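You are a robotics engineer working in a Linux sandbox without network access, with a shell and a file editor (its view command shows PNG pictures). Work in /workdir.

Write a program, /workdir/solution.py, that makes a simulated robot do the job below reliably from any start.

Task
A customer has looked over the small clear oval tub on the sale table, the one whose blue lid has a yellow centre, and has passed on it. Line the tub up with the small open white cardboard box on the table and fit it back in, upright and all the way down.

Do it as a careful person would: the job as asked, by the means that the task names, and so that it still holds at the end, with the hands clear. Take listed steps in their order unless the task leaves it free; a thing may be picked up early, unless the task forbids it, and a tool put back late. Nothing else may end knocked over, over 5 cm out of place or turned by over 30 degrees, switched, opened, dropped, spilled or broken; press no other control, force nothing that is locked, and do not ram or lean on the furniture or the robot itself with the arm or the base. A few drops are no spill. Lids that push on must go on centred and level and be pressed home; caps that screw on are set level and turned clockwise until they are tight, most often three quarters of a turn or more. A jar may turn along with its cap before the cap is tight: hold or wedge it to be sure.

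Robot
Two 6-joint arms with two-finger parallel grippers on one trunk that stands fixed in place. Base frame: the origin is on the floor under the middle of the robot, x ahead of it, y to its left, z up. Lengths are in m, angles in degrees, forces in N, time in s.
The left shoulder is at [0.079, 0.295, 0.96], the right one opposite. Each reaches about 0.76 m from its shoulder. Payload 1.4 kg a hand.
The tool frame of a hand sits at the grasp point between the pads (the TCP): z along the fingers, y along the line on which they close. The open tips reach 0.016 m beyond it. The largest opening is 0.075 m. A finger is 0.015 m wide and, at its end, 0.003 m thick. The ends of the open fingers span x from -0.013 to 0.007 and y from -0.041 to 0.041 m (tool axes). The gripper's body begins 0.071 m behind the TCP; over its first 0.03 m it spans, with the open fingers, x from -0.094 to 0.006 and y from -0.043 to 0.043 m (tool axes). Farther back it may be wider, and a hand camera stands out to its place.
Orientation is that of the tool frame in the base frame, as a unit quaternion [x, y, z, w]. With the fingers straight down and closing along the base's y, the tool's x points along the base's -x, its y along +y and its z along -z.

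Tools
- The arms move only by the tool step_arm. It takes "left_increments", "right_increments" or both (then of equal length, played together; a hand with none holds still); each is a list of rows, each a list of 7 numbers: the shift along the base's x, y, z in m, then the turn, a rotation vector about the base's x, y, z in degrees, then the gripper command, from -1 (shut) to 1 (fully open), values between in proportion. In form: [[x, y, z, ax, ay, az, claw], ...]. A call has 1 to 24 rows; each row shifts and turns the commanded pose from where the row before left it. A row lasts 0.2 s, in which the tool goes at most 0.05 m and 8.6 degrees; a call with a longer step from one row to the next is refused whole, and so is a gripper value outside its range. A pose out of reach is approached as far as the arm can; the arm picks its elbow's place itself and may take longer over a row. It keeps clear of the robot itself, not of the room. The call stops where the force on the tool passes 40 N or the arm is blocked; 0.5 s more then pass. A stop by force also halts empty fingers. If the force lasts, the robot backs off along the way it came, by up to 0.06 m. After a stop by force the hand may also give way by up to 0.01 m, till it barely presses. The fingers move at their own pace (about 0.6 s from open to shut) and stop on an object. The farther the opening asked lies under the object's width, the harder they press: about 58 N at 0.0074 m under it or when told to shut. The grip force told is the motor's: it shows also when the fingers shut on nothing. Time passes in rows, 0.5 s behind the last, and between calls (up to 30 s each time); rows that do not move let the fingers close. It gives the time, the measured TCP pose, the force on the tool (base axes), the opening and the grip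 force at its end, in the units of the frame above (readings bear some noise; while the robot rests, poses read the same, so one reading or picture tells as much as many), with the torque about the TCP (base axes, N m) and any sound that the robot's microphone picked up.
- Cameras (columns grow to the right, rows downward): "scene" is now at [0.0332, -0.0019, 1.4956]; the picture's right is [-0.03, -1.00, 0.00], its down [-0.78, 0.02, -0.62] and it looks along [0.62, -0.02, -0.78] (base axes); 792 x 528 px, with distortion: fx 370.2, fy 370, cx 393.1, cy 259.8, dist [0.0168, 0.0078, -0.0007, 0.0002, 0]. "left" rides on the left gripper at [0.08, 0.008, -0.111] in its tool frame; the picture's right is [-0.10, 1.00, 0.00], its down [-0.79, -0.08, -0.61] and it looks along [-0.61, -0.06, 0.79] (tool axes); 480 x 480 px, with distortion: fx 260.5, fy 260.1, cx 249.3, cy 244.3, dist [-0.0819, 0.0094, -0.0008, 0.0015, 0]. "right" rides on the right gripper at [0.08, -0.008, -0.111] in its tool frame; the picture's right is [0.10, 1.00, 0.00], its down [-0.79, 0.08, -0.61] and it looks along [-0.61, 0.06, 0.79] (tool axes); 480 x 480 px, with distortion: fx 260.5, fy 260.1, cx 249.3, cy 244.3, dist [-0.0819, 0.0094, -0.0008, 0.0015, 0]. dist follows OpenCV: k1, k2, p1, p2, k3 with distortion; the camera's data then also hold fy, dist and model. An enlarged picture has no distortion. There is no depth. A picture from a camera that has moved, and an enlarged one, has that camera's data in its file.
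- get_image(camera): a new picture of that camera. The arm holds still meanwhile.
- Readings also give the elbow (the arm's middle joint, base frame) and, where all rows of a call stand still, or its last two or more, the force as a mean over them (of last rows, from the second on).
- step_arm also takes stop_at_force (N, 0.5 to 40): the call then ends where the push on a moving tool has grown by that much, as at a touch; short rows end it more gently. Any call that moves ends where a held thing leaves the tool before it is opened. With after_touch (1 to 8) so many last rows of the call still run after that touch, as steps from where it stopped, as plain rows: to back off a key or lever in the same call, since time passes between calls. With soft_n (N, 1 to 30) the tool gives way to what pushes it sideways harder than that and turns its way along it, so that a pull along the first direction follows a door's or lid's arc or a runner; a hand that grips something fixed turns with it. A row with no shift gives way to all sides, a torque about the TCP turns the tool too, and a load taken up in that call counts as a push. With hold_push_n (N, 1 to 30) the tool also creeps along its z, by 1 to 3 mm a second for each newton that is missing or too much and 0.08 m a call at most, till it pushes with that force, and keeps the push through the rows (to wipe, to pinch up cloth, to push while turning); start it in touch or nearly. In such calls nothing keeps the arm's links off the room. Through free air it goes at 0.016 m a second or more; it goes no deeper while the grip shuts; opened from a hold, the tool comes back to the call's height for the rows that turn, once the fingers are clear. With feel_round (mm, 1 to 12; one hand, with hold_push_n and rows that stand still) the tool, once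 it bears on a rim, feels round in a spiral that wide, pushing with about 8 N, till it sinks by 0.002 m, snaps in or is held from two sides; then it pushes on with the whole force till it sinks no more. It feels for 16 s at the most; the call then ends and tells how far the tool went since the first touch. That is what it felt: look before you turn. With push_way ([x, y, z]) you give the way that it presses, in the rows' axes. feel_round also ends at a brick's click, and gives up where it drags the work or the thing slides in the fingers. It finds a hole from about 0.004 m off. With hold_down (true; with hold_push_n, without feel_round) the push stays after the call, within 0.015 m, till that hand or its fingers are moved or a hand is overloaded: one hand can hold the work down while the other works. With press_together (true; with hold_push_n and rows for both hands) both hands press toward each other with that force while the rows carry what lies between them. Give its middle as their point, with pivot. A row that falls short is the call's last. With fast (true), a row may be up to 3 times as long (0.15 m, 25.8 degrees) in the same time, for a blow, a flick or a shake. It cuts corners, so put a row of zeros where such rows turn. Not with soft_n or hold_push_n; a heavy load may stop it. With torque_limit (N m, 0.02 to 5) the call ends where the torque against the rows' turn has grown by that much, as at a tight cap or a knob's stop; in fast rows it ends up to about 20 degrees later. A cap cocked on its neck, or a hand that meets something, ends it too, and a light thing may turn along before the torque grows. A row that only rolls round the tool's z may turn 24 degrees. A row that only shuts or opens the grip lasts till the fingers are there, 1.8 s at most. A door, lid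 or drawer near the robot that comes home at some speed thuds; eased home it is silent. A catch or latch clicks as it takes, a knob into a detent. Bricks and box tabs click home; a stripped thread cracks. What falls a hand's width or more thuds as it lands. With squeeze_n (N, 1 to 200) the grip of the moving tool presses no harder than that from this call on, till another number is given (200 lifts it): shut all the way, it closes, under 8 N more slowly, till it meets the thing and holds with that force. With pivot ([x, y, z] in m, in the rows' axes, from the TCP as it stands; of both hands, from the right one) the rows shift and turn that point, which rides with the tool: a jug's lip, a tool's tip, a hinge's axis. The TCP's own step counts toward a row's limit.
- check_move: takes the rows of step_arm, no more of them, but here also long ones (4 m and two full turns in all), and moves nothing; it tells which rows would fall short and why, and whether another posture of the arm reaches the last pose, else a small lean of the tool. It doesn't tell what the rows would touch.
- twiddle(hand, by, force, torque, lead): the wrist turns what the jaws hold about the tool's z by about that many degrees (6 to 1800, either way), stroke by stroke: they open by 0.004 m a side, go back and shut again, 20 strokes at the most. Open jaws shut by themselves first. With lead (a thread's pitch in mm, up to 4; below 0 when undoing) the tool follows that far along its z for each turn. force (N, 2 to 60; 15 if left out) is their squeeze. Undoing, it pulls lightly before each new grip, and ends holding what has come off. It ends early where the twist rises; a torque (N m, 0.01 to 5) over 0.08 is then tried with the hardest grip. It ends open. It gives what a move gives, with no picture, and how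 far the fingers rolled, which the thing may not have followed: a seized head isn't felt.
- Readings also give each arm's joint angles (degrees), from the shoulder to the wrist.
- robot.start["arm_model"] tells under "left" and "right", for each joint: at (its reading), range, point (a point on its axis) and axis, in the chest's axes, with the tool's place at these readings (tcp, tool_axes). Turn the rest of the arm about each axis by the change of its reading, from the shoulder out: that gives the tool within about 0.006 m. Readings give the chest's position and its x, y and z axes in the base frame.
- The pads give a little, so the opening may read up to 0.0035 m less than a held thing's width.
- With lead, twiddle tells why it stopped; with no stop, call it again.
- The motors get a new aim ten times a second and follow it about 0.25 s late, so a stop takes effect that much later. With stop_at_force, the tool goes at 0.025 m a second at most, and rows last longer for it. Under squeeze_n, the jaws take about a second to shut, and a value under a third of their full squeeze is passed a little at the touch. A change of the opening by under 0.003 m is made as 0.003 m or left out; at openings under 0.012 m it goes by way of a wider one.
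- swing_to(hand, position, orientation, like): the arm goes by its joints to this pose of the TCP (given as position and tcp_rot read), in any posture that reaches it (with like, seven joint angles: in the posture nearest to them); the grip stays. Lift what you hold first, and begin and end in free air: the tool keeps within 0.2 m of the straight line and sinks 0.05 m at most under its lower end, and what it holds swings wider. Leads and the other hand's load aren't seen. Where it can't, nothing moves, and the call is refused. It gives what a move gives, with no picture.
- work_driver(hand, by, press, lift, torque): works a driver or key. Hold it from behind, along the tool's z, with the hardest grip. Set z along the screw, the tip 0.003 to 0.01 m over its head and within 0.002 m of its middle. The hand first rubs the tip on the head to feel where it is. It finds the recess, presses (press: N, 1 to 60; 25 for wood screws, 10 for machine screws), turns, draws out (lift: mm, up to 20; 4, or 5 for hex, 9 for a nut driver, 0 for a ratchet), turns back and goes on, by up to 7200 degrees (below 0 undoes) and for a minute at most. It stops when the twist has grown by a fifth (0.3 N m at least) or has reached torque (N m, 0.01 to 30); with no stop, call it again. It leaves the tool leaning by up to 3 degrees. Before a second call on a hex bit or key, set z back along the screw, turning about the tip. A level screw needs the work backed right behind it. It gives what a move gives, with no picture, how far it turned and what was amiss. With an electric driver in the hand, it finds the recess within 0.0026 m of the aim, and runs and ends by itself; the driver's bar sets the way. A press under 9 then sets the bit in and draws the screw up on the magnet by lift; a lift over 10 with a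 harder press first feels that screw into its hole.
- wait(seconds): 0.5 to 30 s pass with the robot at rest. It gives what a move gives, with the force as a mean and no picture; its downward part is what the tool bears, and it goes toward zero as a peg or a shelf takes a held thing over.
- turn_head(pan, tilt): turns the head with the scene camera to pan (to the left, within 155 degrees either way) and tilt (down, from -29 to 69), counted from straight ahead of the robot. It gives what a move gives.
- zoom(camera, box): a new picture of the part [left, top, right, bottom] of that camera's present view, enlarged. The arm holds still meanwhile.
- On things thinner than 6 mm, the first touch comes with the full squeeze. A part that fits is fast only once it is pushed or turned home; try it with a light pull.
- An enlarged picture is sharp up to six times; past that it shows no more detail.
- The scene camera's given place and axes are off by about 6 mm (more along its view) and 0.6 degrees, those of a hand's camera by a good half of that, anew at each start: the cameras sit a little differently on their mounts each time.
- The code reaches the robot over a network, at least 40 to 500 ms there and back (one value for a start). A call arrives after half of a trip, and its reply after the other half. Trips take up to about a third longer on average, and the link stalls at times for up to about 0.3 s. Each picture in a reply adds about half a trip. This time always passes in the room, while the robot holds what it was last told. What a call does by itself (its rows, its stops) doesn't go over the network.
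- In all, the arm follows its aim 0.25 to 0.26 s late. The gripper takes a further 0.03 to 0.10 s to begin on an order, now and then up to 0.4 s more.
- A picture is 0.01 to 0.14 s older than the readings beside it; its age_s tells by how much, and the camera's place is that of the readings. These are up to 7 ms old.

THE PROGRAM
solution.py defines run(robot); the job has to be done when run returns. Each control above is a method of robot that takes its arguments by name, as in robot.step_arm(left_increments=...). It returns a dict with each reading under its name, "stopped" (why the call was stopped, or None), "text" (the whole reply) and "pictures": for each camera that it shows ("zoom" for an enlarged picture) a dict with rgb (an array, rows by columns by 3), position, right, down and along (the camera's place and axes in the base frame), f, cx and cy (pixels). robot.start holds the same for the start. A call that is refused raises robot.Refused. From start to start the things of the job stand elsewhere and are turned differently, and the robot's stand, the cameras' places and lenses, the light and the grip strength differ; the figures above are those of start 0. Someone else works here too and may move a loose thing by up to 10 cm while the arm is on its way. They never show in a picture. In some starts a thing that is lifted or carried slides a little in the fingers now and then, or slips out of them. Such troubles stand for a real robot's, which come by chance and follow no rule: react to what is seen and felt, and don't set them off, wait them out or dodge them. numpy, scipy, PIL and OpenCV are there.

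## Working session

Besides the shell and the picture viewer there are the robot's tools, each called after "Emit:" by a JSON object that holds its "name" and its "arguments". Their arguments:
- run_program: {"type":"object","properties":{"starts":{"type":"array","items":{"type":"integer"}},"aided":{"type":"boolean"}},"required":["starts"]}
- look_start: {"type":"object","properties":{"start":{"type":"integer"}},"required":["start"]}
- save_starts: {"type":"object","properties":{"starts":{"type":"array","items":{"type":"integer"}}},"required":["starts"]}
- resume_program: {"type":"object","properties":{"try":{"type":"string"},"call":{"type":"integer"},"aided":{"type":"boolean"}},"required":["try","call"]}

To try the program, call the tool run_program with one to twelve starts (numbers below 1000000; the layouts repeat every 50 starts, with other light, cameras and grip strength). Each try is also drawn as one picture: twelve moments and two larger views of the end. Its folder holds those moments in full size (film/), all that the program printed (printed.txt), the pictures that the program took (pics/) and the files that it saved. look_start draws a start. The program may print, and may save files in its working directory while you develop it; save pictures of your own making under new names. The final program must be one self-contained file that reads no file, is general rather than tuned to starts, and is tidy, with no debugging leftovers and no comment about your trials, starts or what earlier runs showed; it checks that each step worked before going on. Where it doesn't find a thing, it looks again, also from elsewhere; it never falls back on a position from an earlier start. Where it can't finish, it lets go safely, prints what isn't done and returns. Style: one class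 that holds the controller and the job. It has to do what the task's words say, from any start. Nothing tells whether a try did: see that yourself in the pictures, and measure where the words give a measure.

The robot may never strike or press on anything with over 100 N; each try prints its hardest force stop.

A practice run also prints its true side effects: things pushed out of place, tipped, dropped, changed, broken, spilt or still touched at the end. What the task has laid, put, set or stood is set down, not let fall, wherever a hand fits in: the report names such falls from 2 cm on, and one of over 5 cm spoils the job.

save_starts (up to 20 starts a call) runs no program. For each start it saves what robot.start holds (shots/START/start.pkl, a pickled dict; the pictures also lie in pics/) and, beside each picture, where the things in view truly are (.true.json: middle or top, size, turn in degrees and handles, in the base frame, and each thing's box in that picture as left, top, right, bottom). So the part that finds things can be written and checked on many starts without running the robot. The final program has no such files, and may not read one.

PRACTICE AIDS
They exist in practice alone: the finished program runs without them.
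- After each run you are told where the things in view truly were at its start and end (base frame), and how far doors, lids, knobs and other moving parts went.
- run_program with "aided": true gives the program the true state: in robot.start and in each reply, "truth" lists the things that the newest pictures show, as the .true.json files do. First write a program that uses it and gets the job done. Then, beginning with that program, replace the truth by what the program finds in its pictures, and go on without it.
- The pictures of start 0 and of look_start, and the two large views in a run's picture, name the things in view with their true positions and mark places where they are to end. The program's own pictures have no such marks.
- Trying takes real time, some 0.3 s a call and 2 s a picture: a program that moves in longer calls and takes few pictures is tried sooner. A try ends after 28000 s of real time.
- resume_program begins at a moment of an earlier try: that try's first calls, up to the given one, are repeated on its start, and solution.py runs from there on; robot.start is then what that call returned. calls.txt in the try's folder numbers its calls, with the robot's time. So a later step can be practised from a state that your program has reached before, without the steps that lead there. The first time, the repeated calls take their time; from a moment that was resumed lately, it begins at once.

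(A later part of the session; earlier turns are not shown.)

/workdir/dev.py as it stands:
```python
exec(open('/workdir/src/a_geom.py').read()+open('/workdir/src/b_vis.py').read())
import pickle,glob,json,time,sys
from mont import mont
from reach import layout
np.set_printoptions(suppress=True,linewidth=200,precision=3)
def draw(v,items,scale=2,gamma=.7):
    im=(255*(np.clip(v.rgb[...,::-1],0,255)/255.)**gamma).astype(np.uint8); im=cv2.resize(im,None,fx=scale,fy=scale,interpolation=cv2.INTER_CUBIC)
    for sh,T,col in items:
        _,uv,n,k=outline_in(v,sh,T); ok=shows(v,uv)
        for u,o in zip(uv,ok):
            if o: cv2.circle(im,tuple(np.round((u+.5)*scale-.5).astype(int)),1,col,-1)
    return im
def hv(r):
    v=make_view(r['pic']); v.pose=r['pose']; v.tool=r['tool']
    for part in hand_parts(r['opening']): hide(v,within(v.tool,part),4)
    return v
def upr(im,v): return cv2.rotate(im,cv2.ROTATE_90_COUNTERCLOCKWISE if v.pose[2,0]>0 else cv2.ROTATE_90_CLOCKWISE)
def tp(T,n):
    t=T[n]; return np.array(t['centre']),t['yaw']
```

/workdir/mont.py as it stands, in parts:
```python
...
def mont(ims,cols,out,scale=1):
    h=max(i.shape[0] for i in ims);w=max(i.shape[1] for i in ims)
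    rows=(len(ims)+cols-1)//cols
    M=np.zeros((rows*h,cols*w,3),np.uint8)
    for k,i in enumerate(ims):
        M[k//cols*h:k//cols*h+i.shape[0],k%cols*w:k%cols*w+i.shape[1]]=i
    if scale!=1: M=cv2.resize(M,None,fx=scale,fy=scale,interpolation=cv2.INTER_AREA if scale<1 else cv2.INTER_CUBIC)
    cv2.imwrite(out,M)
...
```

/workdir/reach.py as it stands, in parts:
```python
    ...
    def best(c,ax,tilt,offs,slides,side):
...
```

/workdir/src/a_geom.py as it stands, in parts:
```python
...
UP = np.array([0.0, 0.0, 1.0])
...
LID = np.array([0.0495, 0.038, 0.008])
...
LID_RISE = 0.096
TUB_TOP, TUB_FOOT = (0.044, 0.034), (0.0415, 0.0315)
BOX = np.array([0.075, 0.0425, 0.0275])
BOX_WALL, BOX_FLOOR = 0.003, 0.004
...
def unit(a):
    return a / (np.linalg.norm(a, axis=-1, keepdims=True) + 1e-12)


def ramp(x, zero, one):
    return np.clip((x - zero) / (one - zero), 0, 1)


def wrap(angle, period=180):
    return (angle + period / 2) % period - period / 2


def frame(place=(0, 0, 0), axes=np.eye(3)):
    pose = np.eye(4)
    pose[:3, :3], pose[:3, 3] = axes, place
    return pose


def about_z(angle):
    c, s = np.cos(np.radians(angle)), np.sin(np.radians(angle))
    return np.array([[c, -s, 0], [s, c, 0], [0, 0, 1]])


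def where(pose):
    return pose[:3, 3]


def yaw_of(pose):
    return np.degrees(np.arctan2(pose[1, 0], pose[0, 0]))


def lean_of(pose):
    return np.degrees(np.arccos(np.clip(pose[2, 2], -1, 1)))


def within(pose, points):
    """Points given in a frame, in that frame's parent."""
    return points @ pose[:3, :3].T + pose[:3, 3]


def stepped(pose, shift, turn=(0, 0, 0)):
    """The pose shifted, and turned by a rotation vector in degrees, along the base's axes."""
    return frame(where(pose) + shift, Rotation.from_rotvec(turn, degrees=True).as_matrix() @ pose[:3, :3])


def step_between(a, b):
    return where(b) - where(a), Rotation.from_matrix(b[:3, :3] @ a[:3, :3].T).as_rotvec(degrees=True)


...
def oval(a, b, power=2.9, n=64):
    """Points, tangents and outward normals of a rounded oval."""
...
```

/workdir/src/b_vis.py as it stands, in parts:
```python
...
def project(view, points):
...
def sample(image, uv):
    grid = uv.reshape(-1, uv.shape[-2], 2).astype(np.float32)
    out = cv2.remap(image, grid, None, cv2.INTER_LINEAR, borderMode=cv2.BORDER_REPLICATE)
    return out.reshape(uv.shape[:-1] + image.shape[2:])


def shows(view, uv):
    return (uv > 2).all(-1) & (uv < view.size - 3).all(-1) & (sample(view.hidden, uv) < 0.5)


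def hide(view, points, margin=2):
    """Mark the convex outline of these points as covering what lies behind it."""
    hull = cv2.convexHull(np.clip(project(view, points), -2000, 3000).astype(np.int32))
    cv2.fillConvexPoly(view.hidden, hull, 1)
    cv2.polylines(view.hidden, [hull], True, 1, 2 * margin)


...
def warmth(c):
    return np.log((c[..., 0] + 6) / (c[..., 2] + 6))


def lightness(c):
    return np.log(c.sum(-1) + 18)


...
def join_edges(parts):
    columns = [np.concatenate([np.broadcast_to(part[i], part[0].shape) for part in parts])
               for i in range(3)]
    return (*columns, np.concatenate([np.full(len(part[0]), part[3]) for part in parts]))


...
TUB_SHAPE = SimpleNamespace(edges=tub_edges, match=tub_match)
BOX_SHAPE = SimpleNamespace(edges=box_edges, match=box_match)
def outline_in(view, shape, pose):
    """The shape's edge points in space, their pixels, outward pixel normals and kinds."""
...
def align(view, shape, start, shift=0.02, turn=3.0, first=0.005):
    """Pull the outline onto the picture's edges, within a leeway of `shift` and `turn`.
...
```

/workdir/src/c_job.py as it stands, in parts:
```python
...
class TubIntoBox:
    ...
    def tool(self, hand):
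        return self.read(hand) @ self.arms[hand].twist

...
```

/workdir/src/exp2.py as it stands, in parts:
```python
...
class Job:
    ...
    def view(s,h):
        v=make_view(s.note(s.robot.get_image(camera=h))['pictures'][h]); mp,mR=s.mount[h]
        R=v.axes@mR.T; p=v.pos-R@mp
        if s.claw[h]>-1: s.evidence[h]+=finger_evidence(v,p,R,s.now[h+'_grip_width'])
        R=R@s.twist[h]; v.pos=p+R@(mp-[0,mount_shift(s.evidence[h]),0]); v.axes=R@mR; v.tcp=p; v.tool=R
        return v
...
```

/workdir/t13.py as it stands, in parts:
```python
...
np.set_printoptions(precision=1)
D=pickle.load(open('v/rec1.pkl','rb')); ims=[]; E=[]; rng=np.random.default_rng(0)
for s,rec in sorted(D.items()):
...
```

```bash
cd /workdir && cat mont.py && cat > t14.py <<'E'
from dev import *
D=pickle.load(open('v/rec1.pkl','rb')); ims=[]
k=int(sys.argv[1]); sel=[int(a) for a in sys.argv[2:]]
for s,rec in sorted(D.items()):
    if rec[5]['opening']<.01 or s not in sel: continue
    v=hv(rec[k]); im=upr(draw(v,[],scale=1.5),v); cv2.putText(im,str(s),(5,25),0,1,(0,0,255),2); ims.append(im)
mont(ims,3,'v/a.png',.85)
E
python t14.py 7 0 1 5 11 13 19
```

```text
import cv2,numpy as np,sys
def mont(ims,cols,out,scale=1):
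    h=max(i.shape[0] for i in ims);w=max(i.shape[1] for i in ims)
    rows=(len(ims)+cols-1)//cols
    M=np.zeros((rows*h,cols*w,3),np.uint8)
    for k,i in enumerate(ims):
        M[k//cols*h:k//cols*h+i.shape[0],k%cols*w:k%cols*w+i.shape[1]]=i
    if scale!=1: M=cv2.resize(M,None,fx=scale,fy=scale,interpolation=cv2.INTER_AREA if scale<1 else cv2.INTER_CUBIC)
    cv2.imwrite(out,M)
if __name__=='__main__':
    for a in (1,7):
        mont([cv2.imread(f'shots/{s}/pics/000_scene.png') for s in range(a,a+6)],2,f'v/m{a}.png')
```

View /workdir/v/a.png

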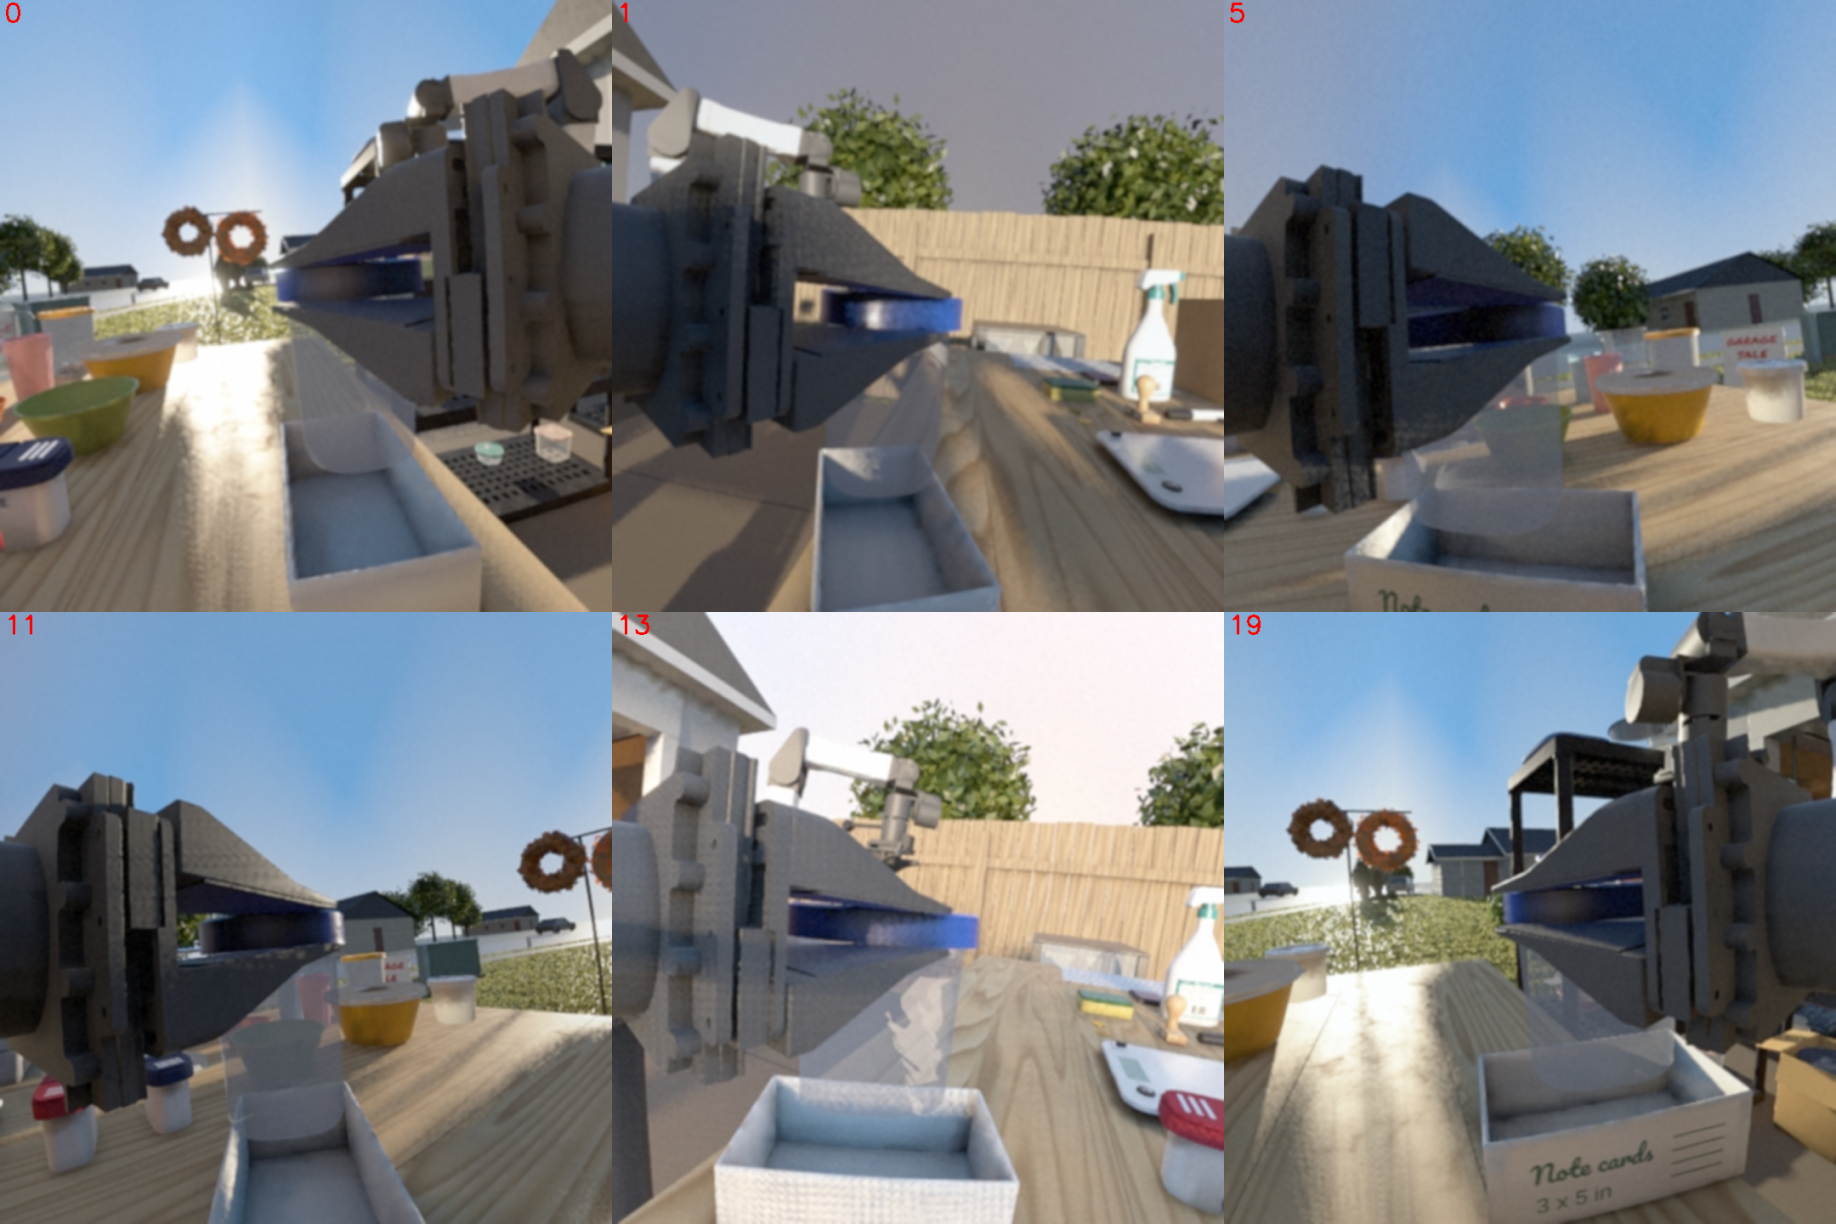

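```bash
cd /workdir && cat > t15.py <<'E'
# build labelled set of hand views of the box (label = tub fit x true relative pose, lightly refined)
from dev import *
np.set_printoptions(precision=1)
D=pickle.load(open('v/rec1.pkl','rb')); S=[]; ims=[]
for s,rec in sorted(D.items()):
    if rec[5]['opening']<.01: continue
    T=rec[3]['seen']
    for k in(3,4,5): v=hv(rec[k]); T,sc=align(v,TUB_SHAPE,T,shift=.005,turn=[1,1,3],first=.004)
    H=np.linalg.inv(v.tool)@T
    for k in(6,7,9,10,11):
        r=rec[k]; v=hv(r); T,sc=align(v,TUB_SHAPE,v.tool@H,shift=.003,turn=[1.5,1.5,1.5],first=.002)
        H=np.linalg.inv(v.tool)@T
        if k==6: continue
        t,y=tp(r['truth'],'oval tub'); l,_=tp(r['truth'],'oval tub lid'); b,by=tp(r['truth'],'small cardboard tray')
        ax=unit(l-t); Tt=frame(l,Rotation.from_rotvec(np.cross(UP,ax)).as_matrix()@about_z(y if abs(wrap(y-yaw_of(T),360))<90 else y+180))
        B0=T@np.linalg.inv(Tt)@frame(b+[0,0,.0005],about_z(by+90))
        B,sb=align(v,BOX_SHAPE,B0,shift=.003,turn=1.5,first=.002)
        print(s,k,(where(B)-where(B0))*1e3,step_between(B0,B)[1],round(sb,2),'lean',round(lean_of(B),1))
        S.append(dict(s=s,k=k,r=r,T=T,B=B))
        if k==7: ims.append(upr(draw(v,[(TUB_SHAPE,T,(0,0,255)),(BOX_SHAPE,B,(0,255,0))]),v)[460:,180:780])
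pickle.dump(S,open('v/box1.pkl','wb')); mont(ims,4,'v/a.png',.8)
E
python t15.py
```

```text
0 7 [ 0.5  4.9 -2.3] [ 1.9 -0.1 -1.4] 0.64 lean 1.1
0 9 [ 1.6  3.1 -2.4] [ 1.  -0.8 -0.7] 0.6 lean 0.3
0 10 [ 1.7  3.5 -2.4] [ 2.1 -0.9 -1. ] 0.52 lean 0.4
0 11 [ 1.5  1.  -3.8] [ 0.4 -0.9 -1.1] 0.52 lean 0.4
1 7 [ 0.2 -7.2 -1.2] [-1.  -0.3 -2.5] 0.7 lean 2.0
1 9 [ 1.3 -4.6 -0.9] [-0.1 -0.7 -2.9] 0.68 lean 0.5
1 10 [-0.2 -2.3 -2.7] [ 0.2 -0.5 -2.7] 0.61 lean 0.2
1 11 [ 0.4 -3.1 -2.4] [-0.  -0.5 -2.4] 0.63 lean 0.9
2 7 [-3.5  0.6 -1.9] [-0.1  6.8 -1.7] 0.49 lean 1.8
2 9 [-5.9  3.3 -1.4] [1.6 3.4 0.1] 0.57 lean 1.3
2 10 [-3.8  2.3 -5.6] [0.9 2.1 0.3] 0.52 lean 1.1
2 11 [-1.9  1.3 -2. ] [0.4 1.7 0.1] 0.71 lean 1.4
3 7 [ 1.7 -3.9 -1.7] [ 0.5 -0.4 -3.5] 0.58 lean 2.5
3 9 [ 2.6 -2.7 -0.7] [ 1.3 -0.8 -3.7] 0.55 lean 0.3
3 10 [ 0.4 -2.9 -0.5] [ 1.9  0.1 -4.5] 0.56 lean 0.2
3 11 [-0.2 -4.3 -0.5] [-0.1  0.4 -4.9] 0.65 lean 0.1
4 7 [ 1.1 -4.8 -1.3] [-0.7 -0.4 -0.1] 0.65 lean 1.5
4 9 [ 0.7 -5.  -1.2] [-1.1  0.  -0.3] 0.66 lean 0.2
4 10 [ 1.2 -4.7 -1.6] [-1.3 -0.3 -0.5] 0.74 lean 0.1
4 11 [ 0.1 -2.  -0.5] [-0.5 -0.1 -0.4] 0.76 lean 0.2
5 7 [-5.1 -1.9 -1.5] [-1.3  1.5  0.6] 0.49 lean 2.1
5 9 [-1.9 -2.  -3.5] [-0.8  1.7 -0. ] 0.5 lean 2.8
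5 10 [-0.6 -0.8  4.4] [-2.  -3.3 -0.6] 0.48 lean 2.5
5 11 [-0.  -0.5  5.5] [-2.3 -2.8 -1.2] 0.48 lean 1.9
6 7 [ 2.8 -6.7 -0.9] [-2.7 -1.1  1.8] 0.58 lean 4.3
6 9 [-0.8 -4.3 -1.1] [-1.6  0.3  1. ] 0.61 lean 0.4
6 10 [ 1.8 -6.7 -1.3] [ 0.6 -1.7  0.8] 0.68 lean 0.5
6 11 [-0.4 -6.9 -0.3] [ 0.3 -0.9  1.1] 0.7 lean 0.3
10 7 [-5.5 -0.9 -1.9] [0.2 0.6 1.6] 0.6 lean 1.2
10 9 [-4.5 -2.7 -2. ] [-0.9  1.1  1.8] 0.59 lean 0.3
10 10 [-4.  -0.6 -1.6] [0.3 1.4 1.2] 0.57 lean 0.2
10 11 [-3.5  0.2 -5.2] [ 1.1 -0.4 -0.1] 0.64 lean 0.7
11 7 [ 0.3  0.3 -2.3] [1.5 2.1 1.9] 0.43 lean 1.4
11 9 [-2.7  2.  -2.7] [0.9 1.  1.4] 0.44 lean 1.0
11 10 [-2.4  1.3 -2.2] [0.1 1.3 1. ] 0.42 lean 0.8
11 11 [-2.9  1.7 -1.6] [0.  1.7 2. ] 0.43 lean 0.6
12 7 [-3.5  4.5 -1.8] [ 0.5  0.6 -1.9] 0.73 lean 1.2
12 9 [-2.9  5.2 -0.5] [ 1.   0.7 -2.6] 0.73 lean 0.2
12 10 [-2.5  5.3 -0.6] [ 1.3  0.8 -2.7] 0.72 lean 0.2
12 11 [-2.8  6.7 -1.4] [ 2.7  1.  -3.5] 0.66 lean 0.2
13 7 [ 3.7 -6.5 -1.2] [-1.2 -1.3 -0.2] 0.52 lean 3.8
13 9 [ 0.  -4.4  4.1] [-0.6 -0.1  1.1] 0.3 lean 3.1
13 10 [ 2.1 -5.8 -0.2] [-2.1 -1.   0.4] 0.61 lean 0.5
13 11 [ 2.6 -3.   0.4] [-1.6 -1.6  0.7] 0.67 lean 0.1
19 7 [ 2.5  2.7 -1.5] [ 0.2 -0.8 -1.1] 0.56 lean 3.0
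19 9 [ 0.7  2.2 -1.4] [ 0.5  0.5 -0.5] 0.53 lean 0.2
19 10 [ 2.6 -0.2 -1.6] [-0.6 -0.7 -0.6] 0.57 lean 0.1
19 11 [ 1.3 -3.1  0.5] [ 0.2 -0.9 -0.4] 0.56 lean 0.3
21 7 [-4.3  2.8 -1.7] [ 1.   0.9 -0.1] 0.6 lean 3.0
21 9 [-2.8  3.9 -1.7] [ 1.4  0.4 -0.2] 0.59 lean 0.3
21 10 [-2.7  1.8 -4.2] [ 0.6 -0.3 -0.1] 0.5 lean 0.2
21 11 [-0.7  0.3 -5.6] [-0.2 -0.4 -0.3] 0.56 lean 0.3
```

View /workdir/v/a.png

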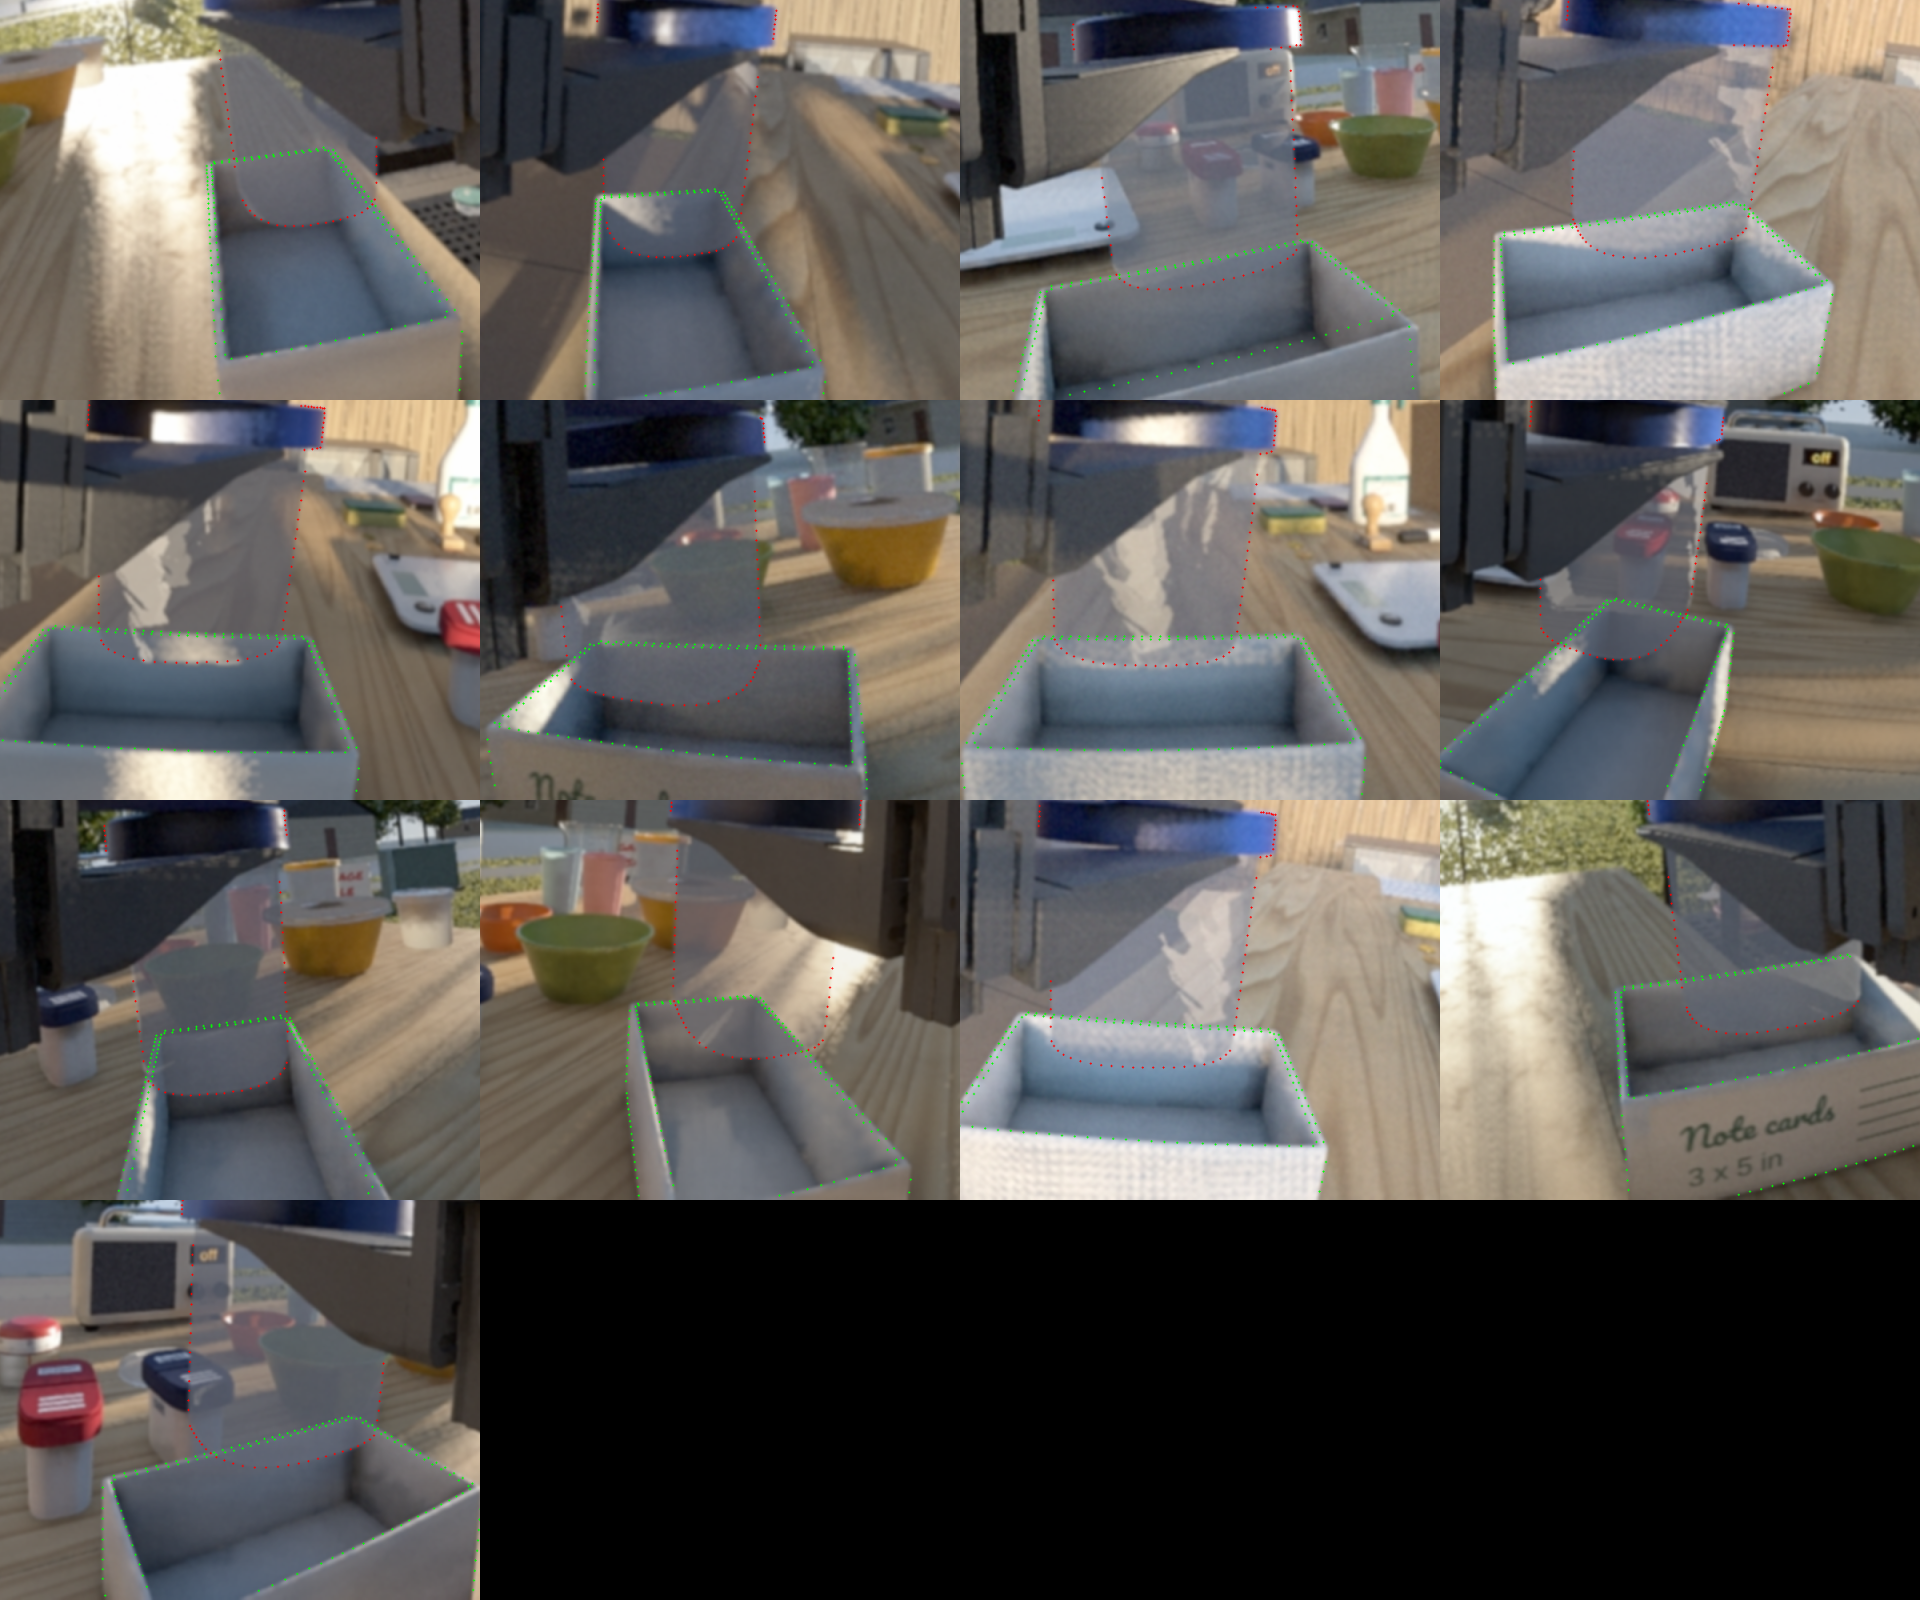

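```bash
cd /workdir && cat > t16.py <<'E'
from dev import *
np.set_printoptions(precision=1)
S=pickle.load(open('v/box1.pkl','rb')); rng=np.random.default_rng(0); out=[]
def err(B,L):
    d=step_between(L,B); return np.linalg.norm(d[0])*1e3, np.linalg.norm(d[1])
t=time.time()
for a in S:
    if a['k']!=7: continue
    v=hv(a['r']); L=a['B']; F=[]
    for i in range(60):
        st=stepped(L,rng.uniform(-.02,.02,3),rng.normal(0,2,3))
        B,sc=align(v,BOX_SHAPE,st,shift=.01,turn=2); F.append((sc,*err(B,L),B))
    F.sort(key=lambda f:-f[0]); good=[f for f in F if f[1]<4.5]; bad=[f for f in F if f[1]>7]
    print(a['s'],len(good),'best',np.round(F[0][:3],2),'good %.2f'%(good[0][0] if good else 0),'bad',np.round(bad[0][:3],2)*[100,1,1] if bad else '')
    out.append((a,F))
print(time.time()-t); pickle.dump(out,open('v/cand.pkl','wb'))
E
python t16.py
```

```text
0 48 best [0.6 0.3 0.2] good 0.64 bad [47.  16.6  1.6]
1 46 best [0.7 1.3 0.6] good 0.72 bad [66.  21.4  0.4]
2 23 best [0.7 7.2 6. ] good 0.64 bad [65.   7.2  6. ]
3 28 best [0.6 0.1 0.2] good 0.58 bad [52.  12.9 11. ]
4 42 best [0.7 0.2 0.1] good 0.66 bad [47.   7.2  7.1]
5 17 best [ 0.6 27.4  4.7] good 0.50 bad [55.  27.4  4.7]
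6 23 best [ 0.6 22.4 10.4] good 0.59 bad [61.  22.4 10.4]
10 40 best [0.6 1.2 0.7] good 0.62 bad [54.  10.6  0.7]
11 0 best [ 0.5 40.3  1.4] good 0.00 bad [46.  40.3  1.4]
12 51 best [0.7 1.1 0.4] good 0.74 bad [44.  40.   2.8]
13 14 best [0.5 0.5 0.5] good 0.53 bad [49.  10.8 13.4]
19 24 best [0.6 0.  0.1] good 0.57 bad [48.  15.8  3.8]
21 24 best [0.6 0.6 0.4] good 0.61 bad [50.   9.1  2.4]
14.6411771774292
```

```bash
cd /workdir && cat > t17.py <<'E'
from dev import *
S=pickle.load(open('v/box1.pkl','rb')); ims=[]
for a in S:
    if a['k']!=7 or a['s'] not in [int(x) for x in sys.argv[1:]]: continue
    v=hv(a['r']); c=v.rgb
    def norm(x,lo,hi): return np.repeat((255*ramp(x,lo,hi))[...,None],3,2).astype(np.uint8)
    L=lightness(c); G=np.log(c+10)
    gx=cv2.Sobel(G,-1,1,0)/8; gy=cv2.Sobel(G,-1,0,1)/8; g=np.sqrt((gx**2+gy**2).sum(-1))
    dog=cv2.GaussianBlur(L,(0,0),1.5)-cv2.GaussianBlur(L,(0,0),6)
    for im in (draw(v,[],1),norm(warmth(c),-.4,.7),norm(g,0,.12),norm(dog,-.15,.15)):
        ims.append(cv2.resize(upr(im,v)[290:,90:400],None,fx=1.5,fy=1.5))
mont(ims,4,'v/a.png',1)
E
python t17.py 0 1 2 5 6 11
```

```text
(no output)
```

View /workdir/v/a.png

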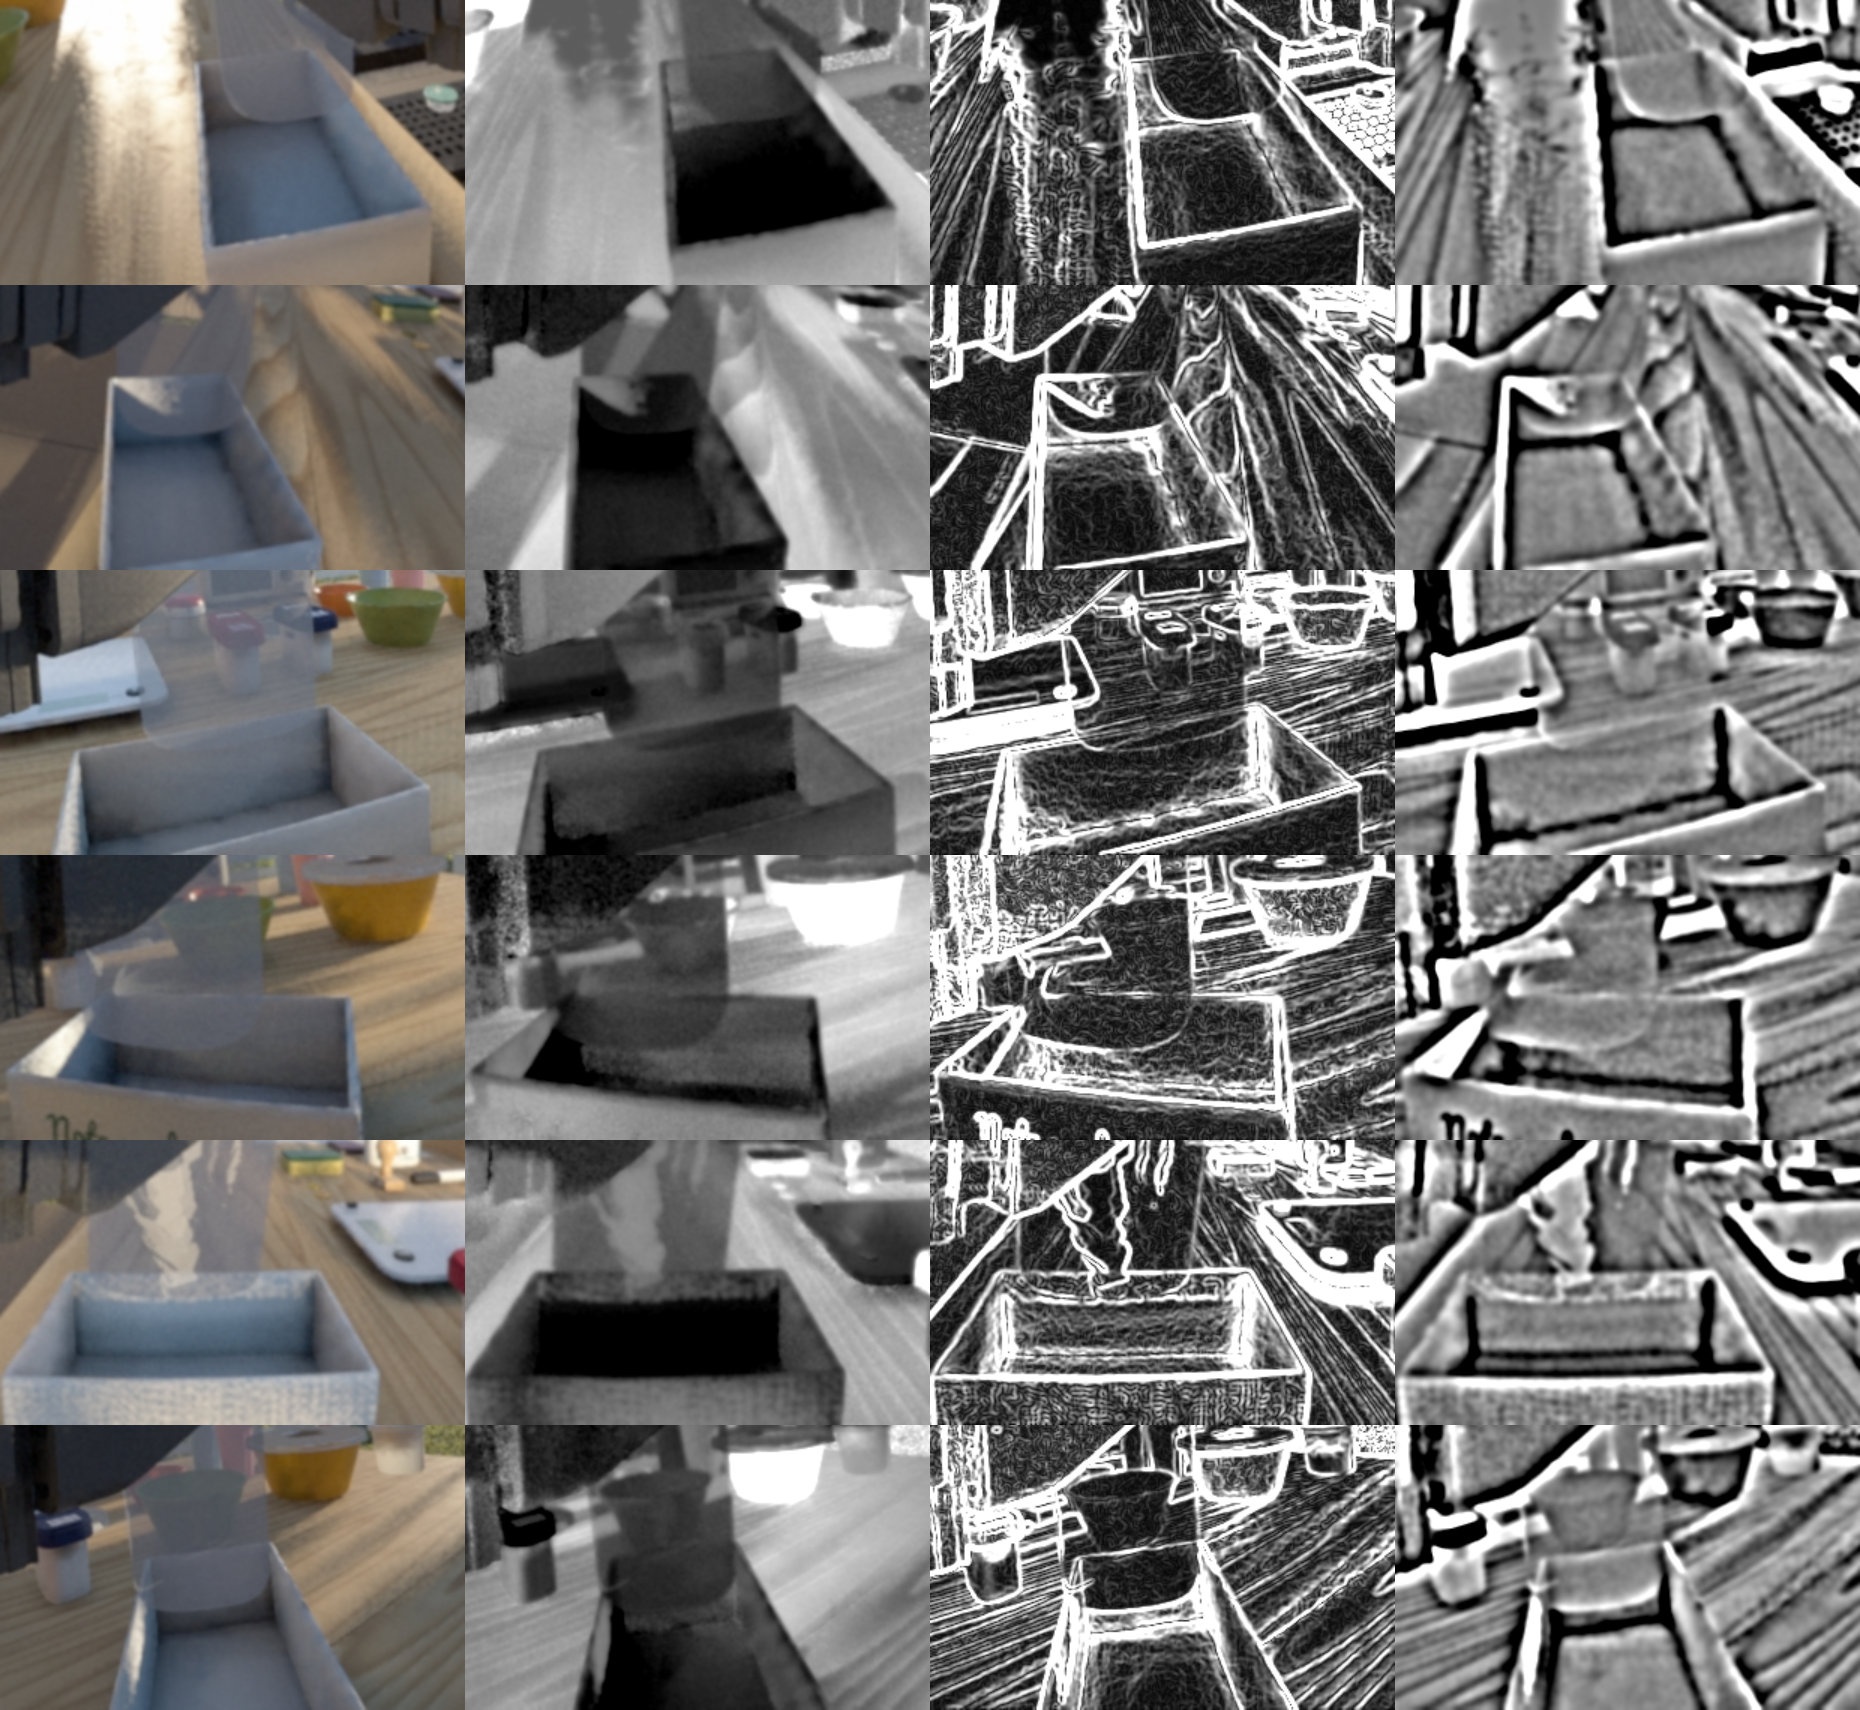

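```bash
cd /workdir && cat > t18.py <<'E'
from dev import *
np.set_printoptions(precision=1)
P=dict(cw=1.,base=.3,veil=1,fr=.6,n=2500)
for a in sys.argv[1:]:
    k,x=a.split('='); P[k]=float(x)
def box_edges2(eye):
    sides = np.array([[1.0, 0, 0], [0, 1, 0], [-1, 0, 0], [0, -1, 0]])
    front = sides @ eye > abs(sides) @ BOX
    top = BOX[2] * UP
    parts = []
    def crease(line,along,out):
        sight=eye-line; exit_=line+sight*((BOX[2]-line[:,2])/sight[:,2])[:,None]
        inner=BOX[:2]-BOX_WALL
        ok=((abs(exit_[:,:2])<inner-0.006)|(exit_[:,:2]*eye[:2]<0)|(abs(eye[:2])<inner)).all(1)
        parts.append((line[ok],along,out,'crease'))
    for i, out in enumerate(sides):
        along = sides[(i + 1) % 4]
        depth, length = abs(out) @ BOX, abs(along) @ BOX
        line = np.arange(0.005 - length, length - 0.004, 0.005)[:, None] * along + depth * out
        if front[i]:
            parts += [(line - top, along, -UP, "outline"),
                      (line - BOX_WALL * out + top, along, -out, "near rim")]
        else:
            parts += [(line + top, along, out, "outline"),
                      (line - BOX_WALL * out + top, along, -out, "far rim")]
            crease(line-BOX_WALL*out-top+BOX_FLOOR*UP,along,UP)
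        corner = depth * out + length * along + np.linspace(-0.023, 0.023, 10)[:, None] * UP
        if front[i] != front[(i + 1) % 4]:
            parts.append((corner, UP, along if front[i] else out, "outline"))
        elif not front[i]: crease(corner-BOX_WALL*(out+along),UP,along-out)
    return join_edges(parts)
B2=SimpleNamespace(edges=box_edges2,match=box_match)
def rate(view,pose,X,gapm):
    points,uv,normal,kind=outline_in(view,B2,pose)
    scale=view.f/np.linalg.norm(points-where(view.pose),axis=1)[:,None]
    R=Rotation.from_rotvec(X[:,3:],degrees=True).as_matrix()
    at=project(view,(points-where(pose))@R.transpose(0,2,1)+where(pose)+X[:,None,:3])
    gap=np.where(kind[:,None]=='crease',.005,gapm)*scale*normal
    i,m,o=(sample(view.maps,at+s*gap) for s in(-1,0,1))
    outline=ramp(o[...,0]-i[...,0],.03,.25)*ramp(i[...,0],.6,.4)
    rim=ramp(i[...,1]-o[...,1],.02,.2)*ramp(np.maximum(i[...,0],o[...,0]),.5,.3)
    cr=ramp(np.minimum(i[...,1],o[...,1])-m[...,1],-.02,.08)*ramp(np.maximum(i[...,0],o[...,0]),.5,.3)
    val=np.select([kind=='outline',kind=='near rim',kind=='far rim'],[outline-P['base'],rim-P['base'],P['fr']*(rim-P['base'])],P['cw']*(cr-P['base']))
    return (val*shows(view,at)).sum(1)
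def search(view,start,shift=.012,turn=2.5):
    rng=np.random.default_rng(0); sig=np.r_[[shift]*3,[turn]*3]
    view.maps=np.dstack([warmth(view.rgb),lightness(view.rgb)]).astype(np.float32)
    N=int(P['n']); X=rng.normal(0,1.2,(N,6))*sig; ref=start
    for gapm,spread in zip((.004,.003,.002,.0015,.0012),(.35,.2,.12,.07,0)):
        sc=rate(view,start,X,gapm)-.5*((X/sig)**2).sum(1)
        o=np.argsort(-sc)[:25]; best=X[o]; top=sc[o[0]]
        X=np.r_[best,np.repeat(best,32,0)+rng.normal(0,spread,(800,6))*sig]
    return stepped(start,best[0,:3],best[0,3:]),top
def hide_tub(v,T):
    hide(v,within(T,np.r_[oval(*LID[:2])[0],oval(*TUB_FOOT)[0]-LID_RISE*UP]),3)
if __name__=='__main__':
  S=pickle.load(open('v/box1.pkl','rb')); rng=np.random.default_rng(0); t=time.time(); bad=0; ims=[]
  for a in S:
    if a['k']not in(7,9): continue
    v=hv(a['r']); L=a['B']; o=f"{a['s']:2d} {a['k']}"
    if P['veil']: hide_tub(v,a['T'])
    for i in range(3):
        st=stepped(L,rng.uniform(-.018,.018,3),rng.normal(0,2,3))
        B,sc=search(v,st); d=step_between(L,B); e=np.linalg.norm(d[0])*1e3; bad+=e>6
        o+=f" | {e:4.1f} {np.linalg.norm(d[1]):4.1f} {sc:4.0f}"
    if a['k']==7: ims.append(upr(draw(v,[(B2,B,(0,255,0))]),v)[560:,180:780])
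    print(o)
  print('bad',bad,time.time()-t); mont(ims,4,'v/a.png',.8)
E
python t18.py
```

```text
 0 7 |  4.9  1.8   66 |  4.6  2.1   67 |  6.0  2.4   50
 0 9 |  5.6  1.4   55 |  5.2  3.2   53 |  5.6  3.1   55
 1 7 |  5.5  1.4   55 |  3.1  0.8   67 |  6.6  2.2   62
 1 9 |  5.5  1.5   66 |  5.2  1.7   66 |  1.3  1.3   51
 2 7 |  2.4  1.7   33 |  3.1  4.0   39 |  4.0  5.2   44
 2 9 |  6.2  3.8   49 |  0.8  1.1   49 |  0.7  0.7   44
 3 7 |  2.1  0.8   62 |  1.5  1.4   70 |  3.0  3.8   65
 3 9 |  0.6  1.1   66 |  0.6  0.8   69 |  0.7  0.6   66
 4 7 |  1.6  1.4   81 |  1.9  0.7   85 |  1.5  1.3   91
 4 9 |  1.7  0.7   58 |  1.2  1.8   79 |  0.3  0.4   85
 5 7 | 25.9  1.3   48 |  4.9  0.9   40 | 30.5  4.8   34
 5 9 | 27.6  4.5   43 |  4.2  1.1   40 | 20.0  2.9   48
 6 7 |  0.8  0.4   63 |  0.5  0.9   80 |  0.8  1.0   83
 6 9 |  0.8  2.4   54 |  0.7  0.5   84 |  2.8  3.0   59
10 7 |  1.5  2.7   62 |  2.6  1.1   55 |  0.8  2.5   65
10 9 |  3.2  3.0   49 |  3.9  1.8   52 |  2.5  1.4   49
11 7 | 12.1  3.8   61 | 10.6  4.4   60 | 11.1  5.7   59
11 9 | 18.4  6.7   44 | 21.2  5.0   43 | 11.7  6.5   39
12 7 |  1.0  0.4   61 |  0.5  0.7   50 |  2.7  0.6   60
12 9 |  1.7  0.1   44 |  1.0  1.0   42 |  2.6  0.5   46
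13 7 |  1.1  0.4   60 |  0.5  1.4   63 |  0.3  1.0   72
13 9 |  9.4  3.3   53 |  7.1  2.4   46 |  9.7  2.9   55
19 7 |  1.9  2.1   33 |  1.4  1.5   44 |  1.7  2.8   52
19 9 |  0.6  0.5   57 |  1.3  2.3   55 |  0.7  1.3   58
21 7 | 13.5  3.8   54 |  1.1  0.5   62 |  1.4  0.7   60
21 9 |  1.1  0.6   63 |  4.3  1.7   55 |  1.7  0.6   61
bad 17 12.87804913520813
```

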